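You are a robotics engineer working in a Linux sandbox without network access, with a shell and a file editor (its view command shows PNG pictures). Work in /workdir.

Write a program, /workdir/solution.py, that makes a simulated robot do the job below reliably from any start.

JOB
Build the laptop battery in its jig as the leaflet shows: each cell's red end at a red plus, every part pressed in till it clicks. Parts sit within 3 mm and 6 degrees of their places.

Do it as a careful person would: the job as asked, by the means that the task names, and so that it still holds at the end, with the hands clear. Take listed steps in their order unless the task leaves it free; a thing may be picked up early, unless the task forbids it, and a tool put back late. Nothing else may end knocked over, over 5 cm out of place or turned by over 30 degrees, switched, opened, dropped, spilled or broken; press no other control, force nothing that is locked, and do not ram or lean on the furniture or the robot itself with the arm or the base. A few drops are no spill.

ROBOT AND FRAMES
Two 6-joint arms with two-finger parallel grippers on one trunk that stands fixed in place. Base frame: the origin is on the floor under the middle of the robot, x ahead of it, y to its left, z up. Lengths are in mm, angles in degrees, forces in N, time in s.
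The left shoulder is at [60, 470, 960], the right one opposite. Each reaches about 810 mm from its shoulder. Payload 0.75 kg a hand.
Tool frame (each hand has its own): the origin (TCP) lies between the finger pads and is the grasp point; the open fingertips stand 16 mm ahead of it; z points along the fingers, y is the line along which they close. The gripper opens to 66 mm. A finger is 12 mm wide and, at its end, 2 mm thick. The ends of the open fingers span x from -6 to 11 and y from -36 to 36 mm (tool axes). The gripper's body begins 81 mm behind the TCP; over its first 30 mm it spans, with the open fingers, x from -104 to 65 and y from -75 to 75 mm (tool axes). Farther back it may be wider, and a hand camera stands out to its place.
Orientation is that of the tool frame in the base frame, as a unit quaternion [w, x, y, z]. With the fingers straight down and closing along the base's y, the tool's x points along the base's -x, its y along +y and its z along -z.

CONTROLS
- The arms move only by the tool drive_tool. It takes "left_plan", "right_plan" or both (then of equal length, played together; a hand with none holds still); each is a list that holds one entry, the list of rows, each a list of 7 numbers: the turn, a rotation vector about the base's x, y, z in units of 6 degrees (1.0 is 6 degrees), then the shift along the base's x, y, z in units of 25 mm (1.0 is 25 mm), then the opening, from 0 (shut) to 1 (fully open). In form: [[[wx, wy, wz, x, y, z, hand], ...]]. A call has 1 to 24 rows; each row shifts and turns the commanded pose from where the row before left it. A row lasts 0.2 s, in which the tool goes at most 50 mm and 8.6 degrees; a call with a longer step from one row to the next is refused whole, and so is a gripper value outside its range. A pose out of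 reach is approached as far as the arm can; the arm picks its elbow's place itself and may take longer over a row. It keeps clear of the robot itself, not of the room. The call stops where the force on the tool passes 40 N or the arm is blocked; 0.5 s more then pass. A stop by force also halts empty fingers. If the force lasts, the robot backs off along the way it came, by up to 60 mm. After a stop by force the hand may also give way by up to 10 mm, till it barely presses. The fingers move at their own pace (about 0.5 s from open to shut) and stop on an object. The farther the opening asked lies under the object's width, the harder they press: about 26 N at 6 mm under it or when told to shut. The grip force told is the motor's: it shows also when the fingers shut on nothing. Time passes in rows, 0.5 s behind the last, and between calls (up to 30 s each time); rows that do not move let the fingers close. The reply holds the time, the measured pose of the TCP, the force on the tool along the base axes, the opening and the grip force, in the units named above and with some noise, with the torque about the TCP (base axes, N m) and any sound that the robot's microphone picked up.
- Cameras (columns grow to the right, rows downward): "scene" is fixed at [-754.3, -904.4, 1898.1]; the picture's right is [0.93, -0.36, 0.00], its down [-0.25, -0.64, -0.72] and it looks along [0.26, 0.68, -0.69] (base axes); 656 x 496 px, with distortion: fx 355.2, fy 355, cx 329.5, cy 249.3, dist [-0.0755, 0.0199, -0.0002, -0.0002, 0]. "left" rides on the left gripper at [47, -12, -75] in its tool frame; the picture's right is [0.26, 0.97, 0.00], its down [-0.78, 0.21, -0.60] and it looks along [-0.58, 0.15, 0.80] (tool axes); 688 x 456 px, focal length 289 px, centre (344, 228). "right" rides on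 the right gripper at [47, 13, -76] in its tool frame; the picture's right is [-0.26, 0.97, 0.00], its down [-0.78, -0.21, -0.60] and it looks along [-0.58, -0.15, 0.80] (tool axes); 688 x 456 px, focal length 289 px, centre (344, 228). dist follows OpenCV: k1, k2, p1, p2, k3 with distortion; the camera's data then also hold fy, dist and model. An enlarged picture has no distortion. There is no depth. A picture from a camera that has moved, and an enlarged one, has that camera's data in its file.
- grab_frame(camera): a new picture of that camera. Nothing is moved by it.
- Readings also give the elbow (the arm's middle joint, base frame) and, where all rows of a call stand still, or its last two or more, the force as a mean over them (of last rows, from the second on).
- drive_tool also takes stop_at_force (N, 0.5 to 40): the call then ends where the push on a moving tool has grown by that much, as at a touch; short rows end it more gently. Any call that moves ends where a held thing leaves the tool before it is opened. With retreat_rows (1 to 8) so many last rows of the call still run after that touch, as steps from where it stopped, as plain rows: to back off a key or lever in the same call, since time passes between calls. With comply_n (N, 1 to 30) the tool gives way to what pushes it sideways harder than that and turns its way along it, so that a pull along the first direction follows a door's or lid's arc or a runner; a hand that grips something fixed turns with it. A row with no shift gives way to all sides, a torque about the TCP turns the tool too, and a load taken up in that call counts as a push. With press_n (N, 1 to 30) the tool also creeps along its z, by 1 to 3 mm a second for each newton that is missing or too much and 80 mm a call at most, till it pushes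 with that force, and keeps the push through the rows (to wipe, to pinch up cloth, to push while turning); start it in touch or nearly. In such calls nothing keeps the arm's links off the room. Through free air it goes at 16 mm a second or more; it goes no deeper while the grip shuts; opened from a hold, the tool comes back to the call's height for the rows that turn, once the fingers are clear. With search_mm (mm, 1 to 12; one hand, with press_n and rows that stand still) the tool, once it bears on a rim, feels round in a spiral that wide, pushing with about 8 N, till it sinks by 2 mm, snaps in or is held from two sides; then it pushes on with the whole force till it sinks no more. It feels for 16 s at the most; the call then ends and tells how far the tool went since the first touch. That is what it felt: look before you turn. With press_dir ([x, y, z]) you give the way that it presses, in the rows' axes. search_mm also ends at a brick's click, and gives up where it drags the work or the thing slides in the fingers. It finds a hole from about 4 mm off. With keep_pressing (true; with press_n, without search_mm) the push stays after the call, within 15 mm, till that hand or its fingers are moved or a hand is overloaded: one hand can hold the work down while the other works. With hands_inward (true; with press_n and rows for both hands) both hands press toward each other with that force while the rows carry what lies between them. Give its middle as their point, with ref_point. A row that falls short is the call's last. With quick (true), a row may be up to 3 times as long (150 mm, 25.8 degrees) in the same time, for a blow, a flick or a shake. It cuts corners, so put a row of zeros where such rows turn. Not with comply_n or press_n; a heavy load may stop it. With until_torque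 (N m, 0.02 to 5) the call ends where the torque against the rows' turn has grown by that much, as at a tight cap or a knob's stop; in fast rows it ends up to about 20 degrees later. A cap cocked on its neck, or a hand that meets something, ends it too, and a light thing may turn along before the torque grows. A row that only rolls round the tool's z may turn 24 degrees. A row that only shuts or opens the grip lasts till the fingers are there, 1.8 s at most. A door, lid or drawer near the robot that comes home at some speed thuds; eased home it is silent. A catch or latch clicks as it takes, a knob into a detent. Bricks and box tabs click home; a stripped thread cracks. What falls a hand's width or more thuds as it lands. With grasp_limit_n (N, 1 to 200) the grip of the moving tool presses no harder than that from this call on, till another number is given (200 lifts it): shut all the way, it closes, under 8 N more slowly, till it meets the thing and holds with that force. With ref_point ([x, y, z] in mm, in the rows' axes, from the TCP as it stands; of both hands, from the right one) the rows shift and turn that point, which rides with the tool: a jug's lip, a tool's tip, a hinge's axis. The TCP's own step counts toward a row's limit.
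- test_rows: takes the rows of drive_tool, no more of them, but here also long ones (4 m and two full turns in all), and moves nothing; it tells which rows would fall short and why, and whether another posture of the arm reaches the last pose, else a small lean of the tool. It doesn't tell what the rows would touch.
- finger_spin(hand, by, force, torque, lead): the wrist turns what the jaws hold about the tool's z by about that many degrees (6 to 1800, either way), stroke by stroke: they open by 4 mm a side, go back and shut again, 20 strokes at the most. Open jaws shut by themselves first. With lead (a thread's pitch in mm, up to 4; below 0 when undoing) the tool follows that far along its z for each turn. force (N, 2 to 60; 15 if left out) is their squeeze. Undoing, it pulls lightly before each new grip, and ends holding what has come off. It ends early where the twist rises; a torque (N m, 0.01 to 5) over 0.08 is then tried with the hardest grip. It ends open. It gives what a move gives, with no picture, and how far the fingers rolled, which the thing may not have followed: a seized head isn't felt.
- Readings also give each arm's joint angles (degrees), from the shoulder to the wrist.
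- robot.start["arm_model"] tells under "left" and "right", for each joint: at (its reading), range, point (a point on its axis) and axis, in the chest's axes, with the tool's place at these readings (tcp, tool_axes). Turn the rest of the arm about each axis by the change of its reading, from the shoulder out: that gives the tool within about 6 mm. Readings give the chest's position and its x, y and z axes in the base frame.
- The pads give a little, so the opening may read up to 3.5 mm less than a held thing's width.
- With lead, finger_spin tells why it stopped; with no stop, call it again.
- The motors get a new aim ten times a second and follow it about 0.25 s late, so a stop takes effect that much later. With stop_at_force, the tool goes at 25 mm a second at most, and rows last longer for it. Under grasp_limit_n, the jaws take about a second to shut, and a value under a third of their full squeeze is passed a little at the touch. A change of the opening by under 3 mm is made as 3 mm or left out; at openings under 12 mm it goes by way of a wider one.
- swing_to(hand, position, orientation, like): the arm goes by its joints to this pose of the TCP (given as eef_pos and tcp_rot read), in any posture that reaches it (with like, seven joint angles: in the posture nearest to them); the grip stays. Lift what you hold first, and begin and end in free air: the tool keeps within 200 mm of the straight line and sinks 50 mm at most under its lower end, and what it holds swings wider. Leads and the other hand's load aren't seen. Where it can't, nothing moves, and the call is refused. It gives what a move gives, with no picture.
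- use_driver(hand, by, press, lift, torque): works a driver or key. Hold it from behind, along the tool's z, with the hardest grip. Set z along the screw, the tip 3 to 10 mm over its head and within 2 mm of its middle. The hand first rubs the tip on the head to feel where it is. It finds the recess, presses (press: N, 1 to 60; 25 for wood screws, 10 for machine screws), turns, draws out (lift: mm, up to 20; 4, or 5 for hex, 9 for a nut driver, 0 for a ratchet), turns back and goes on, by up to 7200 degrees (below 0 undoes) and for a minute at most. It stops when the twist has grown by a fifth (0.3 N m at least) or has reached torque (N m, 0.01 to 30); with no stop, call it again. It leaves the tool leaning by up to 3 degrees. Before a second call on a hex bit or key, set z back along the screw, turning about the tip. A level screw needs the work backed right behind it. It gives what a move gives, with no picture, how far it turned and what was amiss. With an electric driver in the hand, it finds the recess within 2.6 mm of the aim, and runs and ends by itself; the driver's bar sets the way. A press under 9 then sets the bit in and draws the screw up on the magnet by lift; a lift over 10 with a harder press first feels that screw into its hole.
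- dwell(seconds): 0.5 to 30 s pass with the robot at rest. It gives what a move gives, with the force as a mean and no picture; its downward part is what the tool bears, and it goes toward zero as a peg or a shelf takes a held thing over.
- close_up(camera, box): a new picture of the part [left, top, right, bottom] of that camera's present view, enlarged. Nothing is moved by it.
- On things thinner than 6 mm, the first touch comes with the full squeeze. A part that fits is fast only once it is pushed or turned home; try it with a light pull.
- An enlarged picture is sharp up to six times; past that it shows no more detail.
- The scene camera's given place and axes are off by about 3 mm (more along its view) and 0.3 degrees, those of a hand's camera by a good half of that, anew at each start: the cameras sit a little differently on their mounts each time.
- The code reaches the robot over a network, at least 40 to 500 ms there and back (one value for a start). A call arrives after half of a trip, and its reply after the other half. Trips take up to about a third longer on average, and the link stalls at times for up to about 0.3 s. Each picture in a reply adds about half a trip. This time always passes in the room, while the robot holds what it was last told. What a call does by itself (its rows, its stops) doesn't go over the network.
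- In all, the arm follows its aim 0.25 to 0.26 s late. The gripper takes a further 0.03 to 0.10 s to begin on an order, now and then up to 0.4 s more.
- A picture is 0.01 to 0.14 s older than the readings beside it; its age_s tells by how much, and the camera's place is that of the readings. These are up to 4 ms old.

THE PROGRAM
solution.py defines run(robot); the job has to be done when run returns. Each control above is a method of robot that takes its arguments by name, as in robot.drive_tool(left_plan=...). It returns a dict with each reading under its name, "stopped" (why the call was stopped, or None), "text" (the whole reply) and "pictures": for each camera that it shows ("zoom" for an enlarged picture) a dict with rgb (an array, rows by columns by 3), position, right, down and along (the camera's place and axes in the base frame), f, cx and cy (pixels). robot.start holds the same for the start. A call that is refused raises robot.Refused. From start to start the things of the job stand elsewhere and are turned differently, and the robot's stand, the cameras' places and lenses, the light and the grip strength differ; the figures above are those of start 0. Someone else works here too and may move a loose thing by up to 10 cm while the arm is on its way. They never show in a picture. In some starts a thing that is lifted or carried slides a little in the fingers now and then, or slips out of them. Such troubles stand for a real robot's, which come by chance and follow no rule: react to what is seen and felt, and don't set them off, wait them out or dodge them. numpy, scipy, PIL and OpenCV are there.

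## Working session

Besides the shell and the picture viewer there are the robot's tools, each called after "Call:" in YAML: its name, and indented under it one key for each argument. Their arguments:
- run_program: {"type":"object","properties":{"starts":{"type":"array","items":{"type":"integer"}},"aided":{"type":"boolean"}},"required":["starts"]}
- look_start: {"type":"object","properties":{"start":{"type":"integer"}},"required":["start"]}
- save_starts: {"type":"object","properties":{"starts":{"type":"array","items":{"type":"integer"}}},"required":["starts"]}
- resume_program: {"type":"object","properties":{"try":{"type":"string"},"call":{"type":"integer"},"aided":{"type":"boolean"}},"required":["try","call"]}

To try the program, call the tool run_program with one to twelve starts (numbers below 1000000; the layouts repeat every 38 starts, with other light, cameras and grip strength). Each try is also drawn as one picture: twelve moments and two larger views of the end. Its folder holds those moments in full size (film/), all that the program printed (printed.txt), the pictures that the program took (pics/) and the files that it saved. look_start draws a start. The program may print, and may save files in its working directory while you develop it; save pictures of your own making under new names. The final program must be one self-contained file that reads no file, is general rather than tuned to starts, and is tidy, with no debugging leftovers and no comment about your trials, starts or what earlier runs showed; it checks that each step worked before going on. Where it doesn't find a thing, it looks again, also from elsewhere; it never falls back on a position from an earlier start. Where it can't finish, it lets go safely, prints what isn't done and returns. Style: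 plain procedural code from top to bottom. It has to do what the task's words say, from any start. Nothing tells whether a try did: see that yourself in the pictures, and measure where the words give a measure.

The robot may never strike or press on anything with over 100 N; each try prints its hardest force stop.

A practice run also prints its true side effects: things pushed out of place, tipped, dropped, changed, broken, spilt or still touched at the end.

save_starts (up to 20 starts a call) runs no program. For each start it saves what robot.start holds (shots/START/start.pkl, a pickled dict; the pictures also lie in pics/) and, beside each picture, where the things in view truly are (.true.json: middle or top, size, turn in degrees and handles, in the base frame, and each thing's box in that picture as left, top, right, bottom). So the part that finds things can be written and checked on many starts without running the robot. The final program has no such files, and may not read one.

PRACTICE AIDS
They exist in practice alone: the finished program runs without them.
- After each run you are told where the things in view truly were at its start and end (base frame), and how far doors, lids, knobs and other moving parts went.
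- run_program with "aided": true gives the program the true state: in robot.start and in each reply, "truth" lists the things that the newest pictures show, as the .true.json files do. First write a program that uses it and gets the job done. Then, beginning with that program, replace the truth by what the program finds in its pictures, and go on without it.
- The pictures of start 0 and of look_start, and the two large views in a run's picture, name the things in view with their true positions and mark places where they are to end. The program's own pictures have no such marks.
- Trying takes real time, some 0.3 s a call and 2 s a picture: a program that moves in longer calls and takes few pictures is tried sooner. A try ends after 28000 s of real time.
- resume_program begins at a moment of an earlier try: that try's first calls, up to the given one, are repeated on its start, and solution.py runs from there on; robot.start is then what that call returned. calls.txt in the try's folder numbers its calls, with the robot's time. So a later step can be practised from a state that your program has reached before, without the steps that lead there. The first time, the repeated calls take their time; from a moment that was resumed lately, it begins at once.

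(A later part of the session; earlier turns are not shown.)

```bash
cd /workdir && ls && cat kin.py
```

```text
ba0.py
ba1.pkl
ba1.py
ba2.pkl
ba2.py
cams0.pkl
dev.py
fric.pkl
geo.py
kin.py
mdl.py
mont.py
pics
runs
shots
solution.py
start0
t1.py
t2.py
t3.py
t4.py
t5.py
t6.py
t7.py
t8.py
t9.py
import numpy as np
from scipy.spatial.transform import Rotation as Rot
R0=np.array([[-1,0,0],[0,1,0],[0,0,-1.]])
def quat2R(q): return Rot.from_quat([q[1],q[2],q[3],q[0]]).as_matrix()
def R2quat(R):
    q=Rot.from_matrix(R).as_quat(); return [float(q[3]),float(q[0]),float(q[1]),float(q[2])]
def rot(v): return Rot.from_rotvec(v).as_matrix()
def fk(m,q,chest=(0,0,960)):
    R=np.eye(3); t=np.zeros(3); pts=[];axs=[]
    for p,a,q0,qq in zip(m['point'],m['axis'],m['at'],q):
        p=np.array(p);a=np.array(a)
        pts.append(R@p+t+chest);axs.append(R@a)
        if np.linalg.norm(a)<.5: continue
        Ri=rot(a/np.linalg.norm(a)*np.radians(qq-q0))
        t=R@(p-Ri@p)+t; R=R@Ri
    return R@np.array(m['tcp'])+t+chest, R@np.array(m['tool_axes']).T, np.array(pts), np.array(axs)
def ik(m,p,R,q0=None,iters=60):
    q=np.array(m['at'] if q0 is None else q0,float); lo,hi=np.array(m['range']).T
    for i in range(iters):
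        pp,RR,pts,axs=fk(m,q)
        e=np.r_[p-pp,200*Rot.from_matrix(R@RR.T).as_rotvec()]
        if np.linalg.norm(e)<.05: break
        J=np.vstack([np.cross(axs,pp-pts).T,200*axs.T])
        dq=np.linalg.solve(J.T@J+100*np.eye(7),J.T@e)
        dq*=min(1,.4/np.abs(dq).max())
        q=np.clip(q+np.degrees(dq),lo,hi)
    return q,np.linalg.norm(e)
```

```bash
cd /workdir && cat geo.py && cat mdl.py && cat dev.py && cat mont.py
```

```text
import cv2
import numpy as np
from scipy.spatial.transform import Rotation


def turn(v):
    return cv2.Rodrigues(np.asarray(v, float))[0]


def turn_of(R):
    return Rotation.from_matrix(R).as_rotvec()


def frame(R=np.eye(3), p=(0, 0, 0)):
    T = np.eye(4)
    T[:3, :3], T[:3, 3] = R, p
    return T


def inv(T):
    return frame(T[:3, :3].T, -T[:3, :3].T @ T[:3, 3])


def apply(T, X):
    return np.asarray(X, float) @ T[:3, :3].T + T[:3, 3]


def unit(v):
    return v / np.maximum(np.linalg.norm(v, axis=-1, keepdims=True), 1e-9)


def loft(a, b, drawn=True):
    """A convex solid between two rings of points: its bounding planes and its edges with their two faces."""
    a, b = np.array(a, float), np.array(b, float)
    a2, b2 = np.roll(a, -1, 0), np.roll(b, -1, 0)
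    middle = (a.mean(0) + b.mean(0)) / 2
    normals = unit(np.vstack([np.cross(b2 - a, b - a2), np.cross(a, a2).sum(0), np.cross(b, b2).sum(0)]))
    on = np.vstack([a, a[0], b[0]])
    normals *= np.sign(((on - middle) * normals).sum(1))[:, None]
    side, caps = normals[:-2], [np.tile(n, (len(a), 1)) for n in normals[-2:]]
    edges = np.vstack([np.stack([a, a2, side, caps[0]], 1), np.stack([b, b2, side, caps[1]], 1),
                       np.stack([a, b, side, np.roll(side, 1, 0)], 1)])
    return {"planes": np.c_[normals, (normals * on).sum(1)], "edges": edges if drawn else edges[:0],
            "corners": np.vstack([a, b])}


def prism(outline, axis, low, high, drawn=True):
    rings = [np.insert(np.array(outline, float), axis, level, axis=1) for level in (low, high)]
    return loft(*rings, drawn)


def box(x, y, z, drawn=True):
    return prism([(x[0], y[0]), (x[1], y[0]), (x[1], y[1]), (x[0], y[1])], 2, *z, drawn)


def circle(r, n=20, centre=(0, 0)):
    t = np.arange(n) * 2 * np.pi / n
    return np.c_[np.cos(t), np.sin(t)] * r + centre


def decal(outline, axis, level, facing=1):
    """A flat printed shape: edges that hide nothing."""
    a = np.insert(np.array(outline, float), axis, level, axis=1)
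    n = np.tile(np.eye(3)[axis] * facing, (len(a), 1))
    return {"planes": None, "edges": np.stack([a, np.roll(a, -1, 0), n, n], 1), "corners": a}


def rectangle(x, y):
    return [(x[0], y[0]), (x[1], y[0]), (x[1], y[1]), (x[0], y[1])]


def moved(solids, T):
    out = []
    for s in solids:
        e = s["edges"] @ T[:3, :3].T
        e[:, :2] += T[:3, 3]
        planes = s["planes"]
        if planes is not None:
            n = planes[:, :3] @ T[:3, :3].T
            planes = np.c_[n, planes[:, 3] + n @ T[:3, 3]]
        out.append({"planes": planes, "edges": e, "corners": apply(T, s["corners"])})
    return out


def hidden(X, eye, solids, grow=-0.05):
    """Which of the points X are hidden from the eye by the solids."""
    out = np.zeros(len(X), bool)
    d = X - eye
    for s in solids:
        if s["planes"] is None:
            continue
        n = s["planes"][:, :3]
        room = s["planes"][:, 3] + grow - n @ eye
        speed = d @ n.T
        t = room / np.where(np.abs(speed) < 1e-9, 1e-9, speed)
        enter = np.where(speed < 0, t, 0).max(1)
        leave = np.where(speed >= 0, t, 1).min(1)
        out |= np.maximum(enter, 0) < np.minimum(leave, 1)
    return out


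def project(view, X):
    d = apply(inv(view["T"]), X)
    return view["c"] + view["f"] * d[..., :2] / np.maximum(d[..., 2:], 1e-3)


def rays(view, uv):
    uv = (np.asarray(uv, float) - view["c"]) / view["f"]
    return np.concatenate([uv, np.ones(uv.shape[:-1] + (1,))], -1) @ view["T"][:3, :3].T


def on_level(view, uv, z):
    d, eye = rays(view, uv), view["T"][:3, 3]
    return eye + d * ((z - eye[2]) / np.minimum(d[..., 2], -1e-3))[..., None]


def edge_points(solids, view, covers=(), step=7.0):
    """Points along the edges of the solids that the view shows, with their directions."""
    e = np.vstack([s["edges"] for s in solids])
    eye = view["T"][:3, 3]
    to_eye = unit(eye - e[:, :2].mean(1))
    f1, f2 = (e[:, 2] * to_eye).sum(1), (e[:, 3] * to_eye).sum(1)
    bend = (e[:, 2] * e[:, 3]).sum(1)
    smooth = (bend > 0.9) & (bend < 0.99999)
    keep = np.where(smooth, f1 * f2 < 0, np.maximum(f1, f2) > 0.03)
    index = np.flatnonzero(keep)
    length = np.linalg.norm(e[index, 1] - e[index, 0], axis=1)
    along = unit(e[index, 1] - e[index, 0])
    foot = e[index, 0] + along * np.clip(((eye - e[index, 0]) * along).sum(1), 0, length)[:, None]
    count = np.maximum(np.round(length * view["f"] / np.linalg.norm(foot - eye, axis=1) / step), 1).astype(int)
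    which = np.repeat(index, count)
    part = (np.arange(count.sum()) - np.repeat(np.cumsum(count) - count, count) + 0.5) / np.repeat(count, count)
    X = e[which, 0] + (e[which, 1] - e[which, 0]) * part[:, None]
    uv = project(view, X)
    h, w = view["rgb"].shape[:2]
    ok = (uv > 3).all(1) & (uv < (w - 4, h - 4)).all(1) & ((X - eye) @ view["T"][:3, 2] > 20)
    ok[ok] = ~hidden(X[ok], eye, solids)
    ok[ok] = ~hidden(X[ok], eye, covers, 0.3)
    return X[ok], unit(e[which[ok], 1] - e[which[ok], 0]), which[ok], part[ok]


def edge_normals(view, X, along):
    uv = project(view, X)
    t = unit(project(view, X + 0.1 * along) - uv)
    return uv, np.c_[-t[:, 1], t[:, 0]]


def tone(view):
    kept = view.setdefault("kept", {})
    if "tone" not in kept:
        kept["tone"] = cv2.GaussianBlur(np.sqrt(view["rgb"].astype(np.float32) + 8), (0, 0), 0.6)
    return kept["tone"]


def edge_distances(view):
    """For six directions, each pixel's distance from the nearest edge that runs that way."""
    smooth = cv2.GaussianBlur(tone(view), (0, 0), 0.6)
    if "distances" not in view["kept"]:
        gx, gy = cv2.Sobel(smooth, -1, 1, 0), cv2.Sobel(smooth, -1, 0, 1)
        channel = (gx ** 2 + gy ** 2).argmax(2)[..., None]
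        gx, gy = (np.take_along_axis(g, channel, 2)[..., 0] * 25 for g in (gx, gy))
        edges = cv2.Canny(gx.astype(np.int16), gy.astype(np.int16), 30, 55, L2gradient=True) > 0
        angle = np.arctan2(gy, gx)
        masks = [edges & (np.abs(np.sin(angle - k * np.pi / 6)) < 0.42) for k in range(6)]
        view["kept"]["distances"] = np.stack([cv2.distanceTransform((~m).astype(np.uint8), cv2.DIST_L2, 3)
                                              for m in masks])
    return view["kept"]["distances"]


def edge_candidates(view, uv, normal, reach, most=4):
    """For each point the offsets along its normal of the strongest colour steps, and how strong they are."""
    offsets = np.arange(-reach - 2, reach + 3)
    tangent = np.c_[normal[:, 1], -normal[:, 0]]
    profile = 0
    for aside in (-2, -1, 0, 1, 2):
        at = ((uv + aside * tangent)[:, None] + normal[:, None] * offsets[:, None]).astype(np.float32)
        profile = profile + cv2.remap(tone(view), at, None, cv2.INTER_LINEAR, borderMode=cv2.BORDER_REPLICATE) / 5
    g = np.linalg.norm(profile[:, 2:] - profile[:, :-2], axis=2)
    before, here, after = g[:, :-2], g[:, 1:-1], g[:, 2:]
    peak = np.where((here >= before) & (here > after), here, 0)
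    best = np.argsort(-peak, 1)[:, :most]
    fine = 0.5 * (before - after) / np.minimum(before - 2 * here + after, -1e-6)
    strength = np.take_along_axis(peak, best, 1) ** 2
    return best - reach + np.clip(np.take_along_axis(fine, best, 1), -0.5, 0.5), strength / (strength + 1.0)


def nudged(T, about, d):
    """The pose T, turned and shifted by the six numbers d in the frame `about`."""
    return about @ frame(turn(d[:3]), d[3:]) @ inv(about) @ T


def scatter_search(solids, views, about, spread, tries):
    """Of many poses drawn round the present one, the few whose edges lie best on the pictures' edges."""
    rng = np.random.default_rng(0)
    sets = []
    for view in views:
        X, along = edge_points(solids, view, view["covers"])[:2]
        pick = rng.permutation(len(X))[:300]
        if len(pick) > 8:
            normal = edge_normals(view, X[pick], along[pick])[1]
            way = np.round(np.arctan2(normal[:, 1], normal[:, 0]) * 6 / np.pi).astype(int) % 6
            sets.append((view, apply(inv(about), X[pick]), way, edge_distances(view)))
    parents = np.zeros((1, 6))
    if not sets:
        return parents

    def pixels(view, X, d):
        C = inv(view["T"]) @ about
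        R = (C[:3, :3] @ Rotation.from_rotvec(d[:, :3]).as_matrix()).astype(np.float32)
        P = X.astype(np.float32) @ R.transpose(0, 2, 1) + apply(C, d[:, 3:])[:, None].astype(np.float32)
        return P[..., :2] * (np.float32(view["f"]) / np.maximum(P[..., 2:], 1)) + view["c"].astype(np.float32)

    sways = [np.linalg.norm(pixels(v, X, np.diag(spread)) - pixels(v, X, parents), axis=0).mean() for v, X, _, _ in sets]
    for share in (1.0, 0.4, 0.18, 0.08):
        d = parents[rng.integers(len(parents), size=tries)] + rng.normal(size=(tries, 6)) * spread * share
        d[:len(parents)] = parents
        score = -0.004 * ((d / spread) ** 2).sum(1)
        for (view, X, way, distance), sway in zip(sets, sways):
            uv = np.round(pixels(view, X, d)).astype(np.int32)
            h, w = distance.shape[1:]
            inside = (uv >= 0).all(2) & (uv[..., 0] < w) & (uv[..., 1] < h)
            gap = distance[way, uv[..., 1].clip(0, h - 1), uv[..., 0].clip(0, w - 1)]
            width = max(1.2, 0.3 * share * sway)
            score += np.where(inside, 1 / (1 + (gap / width) ** 2), 0.2).mean(1) / len(sets)
        parents = d[np.argsort(-score)[:max(3, int(40 * share))]]
    return parents


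def fit(solids, views, T, about, degrees, mm, tries=1000):
    """Fit a model's pose T to the pictures. It may be off by about so many degrees and mm in the frame `about`.

    Returns the pose, the share of the model's visible edges that were found, how many points of them
    were looked at, and the covariance of the six numbers."""
    spread = np.r_[np.radians(np.broadcast_to(degrees, 3)), np.broadcast_to(mm, 3)]
    d = scatter_search(moved(solids, T), views, about, spread, tries)[0] if tries else np.zeros(6)
    share, seen, A = 0.0, 0, np.diag(spread ** -2)
    for reach, widths in ((7, (3, 2.5, 2)), (5, (2, 1.5, 1.2)), (3, (1.2, 1, 0.9, 0.9))):
        placed, rows = moved(solids, nudged(T, about, d)), []
        for view in views:
            X, along = edge_points(placed, view, view["covers"], 5.0)[:2]
            if len(X):
                uv, normal = edge_normals(view, X, along)
                G = np.stack([((project(view, X + 0.01 * e) - uv) * normal).sum(1) / 0.01 for e in about[:3, :3].T], 1)
                rows.append((np.c_[np.cross(apply(inv(about), X) - d[3:], G), G],
                             *edge_candidates(view, uv, normal, reach)))
        if not rows:
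            break
        J, offset, strength = (np.vstack(part) for part in zip(*rows))
        step = np.zeros(6)
        for width in widths:
            weight = strength * np.exp(-0.5 * ((offset - (J @ step)[:, None]) / width) ** 2)
            weight /= weight.sum(1, keepdims=True) + 0.1
            A = 0.15 * (J.T * weight.sum(1)) @ J + np.diag(spread ** -2)
            step = np.linalg.solve(A, 0.15 * J.T @ (weight * offset).sum(1) - d / spread ** 2)
        d = np.r_[turn_of(turn(step[:3]) @ turn(d[:3])), d[3:] + step[3:]]
        close = np.abs(offset - (J @ step)[:, None]) < 1.2
        share, seen = float(((strength * close).max(1) > 0.15).mean()), len(J)
    return {"T": nudged(T, about, d), "share": share, "seen": seen, "cov": np.linalg.inv(A), "d": d}
from geo import *
def wall(x,y,top):
    return loft(np.c_[rectangle(x,y),[top-1]*4],np.c_[rectangle((x[0]+1,x[1]-1),(y[0]+1,y[1]-1)),[top]*4])
def shell():
    S=[box((-400,400),(-400,400),(-30,-8),False),box((-28,28),(-117,117),(-1,3),False)]
    a,b=5.9,1.6
    for y in (-71,0,71):
        for x in (-15.5,6.5):
            S.append(decal(np.array([(a,b),(b,b),(b,a),(-b,a),(-b,b),(-a,b),(-a,-b),(-b,-b),(-b,-a),(b,-a),(b,-b),(a,-b)])+(x,y-22),2,3))
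            S.append(decal(rectangle((x-b,x+b),(y+22-a,y+22+a)),2,3))
    for y in ((-104.8,-37.9),(-33.1,33.1),(37.9,104.8)):
        S.append(prism([(-28,0),(-25,0),(-25,11),(-26,12),(-28,12)],1,*y))
        for x in (-6,16):
            S.append(prism([(x,3),(x+3,3),(x+3,11),(x+2,12),(x+1,12),(x,11)],1,*y))
    S.append(prism([(28,0),(25,0),(25,11),(26,12),(28,12)],1,-104.8,104.8))
    S.append(prism([(46,0),(42.8,0),(42.8,8),(44,9),(46,9)],1,-15.9,15.9))
    S.append(box((28,31),(-15.9,15.9),(0,8)))
    for s in (-1,1):
        S.append(box((-28,28),(s*104.8,s*117),(0,12)))
        S.append(box((19,25),(s*60.4,s*64),(3,11)))
        S.append(prism([(s*19,0),(s*15.9,0),(s*15.9,8),(s*17,9),(s*19,9)],0,28,46))
        S.append(prism(circle(2.7,16,(0,s*111)),2,12,17))
        for t in (-1,1):
            S.append(box((t*10,t*37),(s*118.5,s*127),(0,8)))
            S.append(box((t*29.6,t*37),(s*95,s*117.5),(0,8)))
    return S
def fingers(w):
    S=[]
    for s in (-1,1):
        ring=lambda x0,x1,y1,z:[(x0,s*(w/2-1),z),(x1,s*(w/2-1),z),(x1,s*(w/2+y1),z),(x0,s*(w/2+y1),z)]
        S.append(loft(ring(-7,12.5,4,16),ring(-14,26,19,-42),False))
        S.append(loft(ring(-14,31,26,-42),ring(-14,31,26,-66),False))
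    return S
Q0=dict(cx=8.6,cw=2.7,cy=24,cl=4,ch=3,X0=-50,X1=0,X2=50,Y0=180,Y1=270,
  px=-40,py0=-175,py1=-225,pl=15,pg=2.5,pw=8.5,ph=8,hx=45,hy=-210,hl=40,hg=3,hw=10,hh=6,bx0=-105,bx1=195,by=320)
def extras(P):
    p=type('o',(),P); S=[box((p.bx0,p.bx1),(-p.by,p.by),(-8,0))]
    for x in (p.X0,p.X1,p.X2):
        for y in (p.Y0,p.Y1):
            for s in (-1,1):
                for t in (-1,1):
                    S.append(box((x+s*p.cx-p.cw,x+s*p.cx+p.cw),(y+t*p.cy-p.cl,y+t*p.cy+p.cl),(0,p.ch)))
    for s in (-1,1):
        for y in (p.py0,p.py1): S.append(box((p.px-p.pl,p.px+p.pl),(y+s*p.pg,y+s*p.pw),(0,p.ph)))
        S.append(box((p.hx+s*p.hg,p.hx+s*p.hw),(p.hy-p.hl,p.hy+p.hl),(0,p.hh)))
    return S
def view(p,O=np.zeros(3)):
    U,_,V=np.linalg.svd(np.array([p['right'],p['down'],p['along']]).T)
    return dict(rgb=p['rgb'],f=p['f'],c=np.array([p['cx'],p['cy']]),T=frame(U@V,p['position']-O),covers=[])
def overlay(v,S,covers=(),step=2.5,scale=1,col=(255,255,0),im=None):
    if im is None: im=cv2.resize(v['rgb'],None,fx=scale,fy=scale,interpolation=cv2.INTER_CUBIC)
    X=edge_points(S,v,covers,step)[0]
    for u in (project(v,X)+.5)*scale-.5: im[int(round(u[1])),int(round(u[0]))]=col
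    return im
def sheet(ims,cols,f='/tmp/m.png'):
    h=max(i.shape[0] for i in ims);w=max(i.shape[1] for i in ims)
    out=np.zeros((h*((len(ims)+cols-1)//cols),w*cols,3),np.uint8)
    for k,i in enumerate(ims): out[k//cols*h:k//cols*h+i.shape[0],k%cols*w:k%cols*w+i.shape[1]]=i
    cv2.imwrite(f,out[:,:,::-1])
import json,glob,os,cv2,numpy as np
from kin import *
def load(f):
    f=f[:-4] if f.endswith('.png') else f
    d=json.load(open(f+'.json'))
    d={k:(np.array(v) if isinstance(v,list) else v) for k,v in d.items()}
    d['rgb']=cv2.imread(f+'.png')[:,:,::-1].copy(); d['name']=os.path.basename(f)
    U,_,V=np.linalg.svd(np.array([d['right'],d['down'],d['along']]).T); d['R']=U@V; d['p']=d['position'].copy()
    return d
def proj(c,X,R=None,p=None):
    R=c['R'] if R is None else R; p=c['p'] if p is None else p
    d=(np.asarray(X,float)-p)@R
    return np.stack([c['cx']+c['f']*d[...,0]/d[...,2],c['cy']+c['f']*d[...,1]/d[...,2]],-1)
def ray(c,uv):
    uv=np.asarray(uv,float)
    return np.stack([(uv[...,0]-c['cx'])/c['f'],(uv[...,1]-c['cy'])/c['f'],np.ones(uv.shape[:-1])],-1)@c['R'].T
def back(c,uv,z):
    d=ray(c,uv); return c['p']+d*((z-c['p'][2])/d[...,2])[...,None]
def blobs(mask,amin=6):
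    n,lab,st,ce=cv2.connectedComponentsWithStats(mask.astype(np.uint8))
    h,w=mask.shape
    return [(ce[i],st[i,4]) for i in range(1,n) if st[i,4]>=amin and st[i,0]>0 and st[i,1]>0 and st[i,0]+st[i,2]<w and st[i,1]+st[i,3]<h]
import sys,cv2,numpy as np
def montage(files,cols=2,scale=1.0,rot=False):
    ims=[]
    for f in files:
        im=cv2.imread(f)
        if rot: im=im[::-1,::-1].copy()
        im=cv2.resize(im,None,fx=scale,fy=scale,interpolation=cv2.INTER_AREA if scale<1 else cv2.INTER_CUBIC)
        cv2.putText(im,f.split('/')[-1][:-4],(3,14),cv2.FONT_HERSHEY_SIMPLEX,0.5,(0,255,255),1)
        ims.append(im)
    h=max(i.shape[0] for i in ims); w=max(i.shape[1] for i in ims)
    rows=(len(ims)+cols-1)//cols
    out=np.zeros((h*rows,w*cols,3),np.uint8)
    for k,im in enumerate(ims):
        out[(k//cols)*h:(k//cols)*h+im.shape[0],(k%cols)*w:(k%cols)*w+im.shape[1]]=im
    return out
if __name__=='__main__':
    out,cols,scale,rot=sys.argv[1],int(sys.argv[2]),float(sys.argv[3]),int(sys.argv[4])
    cv2.imwrite(out,montage(sys.argv[5:],cols,scale,rot))
```

View /workdir/start0/pics/000_scene.png

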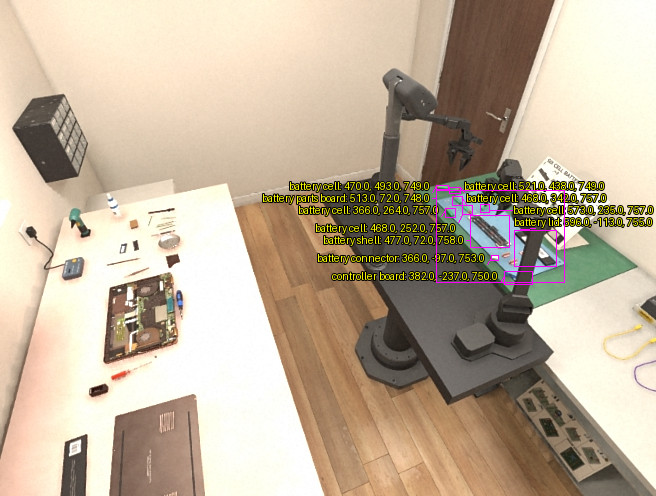

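```bash
cd /workdir && ls runs runs/006_start7/pics | head -80; cat t4.py; cat t5.py; cat solution.py | tail -60; cat t9.py
```

```text
runs:
002_start0
003_start0
004_start0
005_start0
006_start7
007_start14
007_start7
008_start3
008_start7
009_start7

runs/006_start7/pics:
000_left.json
000_left.png
000_right.json
000_right.png
000_scene.json
000_scene.png
004_right.json
004_right.png
006_zoom.json
006_zoom.png
009_right.json
009_right.png
010_zoom.json
010_zoom.png
014_right.json
014_right.png
015_zoom.json
015_zoom.png
019_right.json
019_right.png
020_zoom.json
020_zoom.png
024_right.json
024_right.png
025_zoom.json
025_zoom.png
028_right.json
028_right.png
029_zoom.json
029_zoom.png
033_right.json
033_right.png
034_zoom.json
034_zoom.png
038_right.json
038_right.png
039_zoom.json
039_zoom.png
043_right.json
043_right.png
044_zoom.json
044_zoom.png
048_right.json
048_right.png
049_zoom.json
049_zoom.png
053_right.json
053_right.png
054_zoom.json
054_zoom.png
058_right.json
058_right.png
059_zoom.json
059_zoom.png
063_right.json
063_right.png
064_zoom.json
064_zoom.png
068_right.json
068_right.png
069_zoom.json
069_zoom.png
073_right.json
073_right.png
074_zoom.json
074_zoom.png
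079_left.json
from mdl import *
import pickle,kin
from scipy.optimize import least_squares
np.set_printoptions(suppress=True,linewidth=200,precision=2)
J6=[0,1,3,4,5,6]
for run in ('007_start7','007_start14'):
    O,am,log=pickle.load(open(f'runs/{run}/log.pkl','rb')); fits=pickle.load(open(f'runs/{run}/fits.pkl','rb'))
    for hand in ('right','left'):
        D=[]
        for (tag,h,r,p),f in zip(log,fits):
            if h!=hand or f['seen']<600 or f['share']<.7 or tag!='cal': continue
            tool=frame(kin.quat2R(r[h+'_tcp_rot']),r[h+'_eef_pos'])
            true=frame(p=O)@inv(f['T'])@frame(p=-O)@tool
            q=np.array(r[h+'_joint angles'])
            pp,RR,pts,axs=kin.fk(am[h],q)
            # gravity torques, rough masses
            ms=[(2,(pts[1]+pts[3])/2,.8),(3,(pts[3]+pts[4])/2,.4),(4,(pts[4]+pts[5])/2,.4),(5,pts[6],.2),(6,pp+RR@[0,0,-90],.7)]
            tau=np.array([sum(axs[j]@np.cross(c-pts[j],[0,0,-9.81*m])/1000 for k,c,m in ms if k>=j) for j in range(7)])
            D.append((q,tool,true,tau,pts,axs,np.linalg.norm(pp-tool[:3,3])))
        print(run,hand,len(D),'fk err',np.max([d[-1] for d in D]).round(2))
        for name,use in (('joints',[0]),('joints+mount',[0,1]),('j+m+base',[0,1,2]),('j+m+sag',[0,1,3]),('all',[0,1,2,3])):
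            def res(x):
                x=x.reshape(4,6)*np.isin(range(4),use)[:,None]; out=[]
                for q,tool,true,tau,pts,axs,_ in D:
                    dq=np.zeros(7); dq[J6]=x[0]+x[3]*tau[J6]
                    a,b=kin.fk(am[hand],q)[:2]; c,d=kin.fk(am[hand],q+dq)[:2]
                    T=frame(d,c)@inv(frame(b,a))@tool@frame(turn(np.radians(x[1,:3])),x[1,3:])
                    T=frame(p=O)@frame(turn(np.radians(x[2,:3])),x[2,3:])@frame(p=-O)@T
                    out.append(np.r_[3*np.degrees(turn_of(T[:3,:3]@true[:3,:3].T)),T[:3,3]-true[:3,3]])
                return np.r_[np.ravel(out),x.ravel()*.05]
            s=least_squares(res,np.zeros(24)); e=s.fun[:-24].reshape(-1,6)
            print('  ',name,'rms deg',e[:,:3].std(0)/3,'mm',np.sqrt((e[:,3:]**2).mean(0)),*[s.x.reshape(4,6)[u] for u in use])
from mdl import *
import pickle,kin
np.set_printoptions(suppress=True,linewidth=200,precision=3)
J6=[0,1,3,4,5,6]
def grav(m,q):
    pp,RR,pts,axs=kin.fk(m,q)
    ms=[(2,(pts[1]+pts[3])/2,.8),(3,(pts[3]+pts[4])/2,.4),(4,(pts[4]+pts[5])/2,.4),(5,pts[6],.2),(6,pp+RR@[0,0,-90],.7)]
    return np.array([sum(axs[j]@np.cross(c-pts[j],[0,0,-9.81*m])/1000 for k,c,m in ms if k>=j) for j in range(7)])
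def meas(m,r,h):
    q=np.array(r[h+'_joint angles'])
    for i in range(2):
        pp,RR,pts,axs=kin.fk(m,q)
        J=np.vstack([np.cross(axs,pp-pts).T*np.pi/180/.1,axs.T/.05,np.eye(7)/.04])
        e=np.r_[(r[h+'_eef_pos']-pp)/.1,np.degrees(turn_of(kin.quat2R(r[h+'_tcp_rot'])@RR.T))/.05,(r[h+'_joint angles']-q)/.04]
        q=q+np.linalg.lstsq(J,e,rcond=None)[0]
    return q,pp,pts,axs
data={}
for run in ('008_start7','008_start3'):
    am,log=pickle.load(open(f'runs/{run}/log.pkl','rb'))
    for h in('left','right'):
        m=am[h]; rows=[]; prev=None
        for cmd,r1,r2,r3 in log:
            q1,q2=meas(m,r1,h)[0],meas(m,r2,h)[0]; q,pp,pts,axs=meas(m,r3,h)
            qc,e=kin.ik(m,*cmd[h],q0=q)
            tau=np.cross(axs,pp-pts)@np.array(r3[h+'_mean force'])/1000+axs@np.array(r3[h+'_moment'])
            if prev is not None: rows.append(np.array([qc-q,q-prev,grav(m,q),tau,q1-q,q2-q,q])[:,J6])
            prev=q
        D=np.array(rows); data[run,h]=D
        print(run,h,'settle rms',np.sqrt((D[:,4]**2).mean(0)),np.sqrt((D[:,5]**2).mean(0)))
        for j in range(6):
            e,dq,g,tau=D[:,:4,j].T; ok=np.abs(dq)>.25; s=np.sign(dq)
            A=np.c_[np.ones(len(e)),g,s,s*np.abs(g)][ok]; x=np.linalg.solve(A.T@A+1e-3*np.eye(4),A.T@e[ok])
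            B=np.c_[np.ones(len(e)),g,tau]; y=np.linalg.solve(B.T@B+1e-4*np.eye(3),B.T@e)
            print('  j',j,ok.sum(),'e~[1,g,s,s|g|]',x,'rms',(A@x-e[ok]).std().round(3),'| e~[1,g,tau]',y,(B@y-e).std().round(3),'g',g.mean().round(2),g.std().round(2))
pickle.dump(data,open('fric.pkl','wb'))
pics=pickle.load(open('runs/008_start7/pics.pkl','rb'))
sheet([(255*(z['rgb'][::-1,::-1]/255.)**.6).astype(np.uint8) for r,p,z in pics[:3]]+[(255*(pics[1][1]['rgb'][::-1,::-1]/255.)**.6).astype(np.uint8)],2)
import numpy as np
from scipy.spatial.transform import Rotation as Rot
R0=np.array([[-1,0,0],[0,1,0],[0,0,-1.]])
def quat2R(q): return Rot.from_quat([q[1],q[2],q[3],q[0]]).as_matrix()
def R2quat(R):
    q=Rot.from_matrix(R).as_quat(); return [float(q[3]),float(q[0]),float(q[1]),float(q[2])]
def rot(v): return Rot.from_rotvec(v).as_matrix()
def fk(m,q,chest=(0,0,960)):
    R=np.eye(3); t=np.zeros(3); pts=[];axs=[]
    for p,a,q0,qq in zip(m['point'],m['axis'],m['at'],q):
        p=np.array(p);a=np.array(a)
        pts.append(R@p+t+chest);axs.append(R@a)
        if np.linalg.norm(a)<.5: continue
        Ri=rot(a/np.linalg.norm(a)*np.radians(qq-q0))
        t=R@(p-Ri@p)+t; R=R@Ri
    return R@np.array(m['tcp'])+t+chest, R@np.array(m['tool_axes']).T, np.array(pts), np.array(axs)
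def ik(m,p,R,q0=None,iters=60):
    q=np.array(m['at'] if q0 is None else q0,float); lo,hi=np.array(m['range']).T
    for i in range(iters):
        pp,RR,pts,axs=fk(m,q)
        e=np.r_[p-pp,200*Rot.from_matrix(R@RR.T).as_rotvec()]
        if np.linalg.norm(e)<.05: break
        J=np.vstack([np.cross(axs,pp-pts).T,200*axs.T])
        dq=np.linalg.solve(J.T@J+100*np.eye(7),J.T@e)
        dq*=min(1,.4/np.abs(dq).max())
        q=np.clip(q+np.degrees(dq),lo,hi)
    return q,np.linalg.norm(e)
import time,pickle
def run(robot):
    s=robot.start; h='right'; m=s['arm_model'][h]
    def keep(r): return {k:v for k,v in r.items() if k not in('text','truth','pictures')}
    p=np.array([420,-100,830.])
    r=robot.swing_to(hand=h,position=p.tolist(),orientation=R2quat(R0))
    q=ik(m,p,R0)[0]; log=[]
    def step(j,d):
        nonlocal q
        q2=q.copy(); q2[j]+=d
        a,A=fk(m,q)[:2]; b,B=fk(m,q2)[:2]; q=q2
        w=Rot.from_matrix(B@A.T).as_rotvec(degrees=True)
        r=robot.drive_tool(right_plan=[[[*(w/6).tolist(),*((b-a)/25).tolist(),1],[0,0,0,0,0,0,1],[0,0,0,0,0,0,1]]])
        log.append((j,q.copy(),keep(r)))
    for j,big,d in ((0,1,.04),(1,2,.1),(3,1.5,.07),(5,1,.04)):
        step(j,big)
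        for i in range(12): step(j,d/2)
        for i in range(32): step(j,-d)
        for i in range(8): step(j,d*4)
        step(j,-big)
    pickle.dump((m,log),open('log.pkl','wb'))
exec(open('t5.py').read().split('data={}')[0])
import glob
m,log=pickle.load(open(sorted(glob.glob('runs/*/log.pkl'))[-1],'rb'))
for J in (0,1,3,5):
    L=[(q,meas(m,r,'right')[0],r) for j,q,r in log if j==J]
    print('joint',J)
    print(' cmd ',np.array([q[J]-L[0][0][J] for q,_,_ in L]).round(2).tolist())
    print(' meas',np.array([x[J]-L[0][1][J] for q,x,_ in L]).round(2).tolist())
    print(' F',[round(r['right_mean force'][0],1) for q,x,r in L])
    print(' other',np.ptp([x for q,x,_ in L],axis=0))
```

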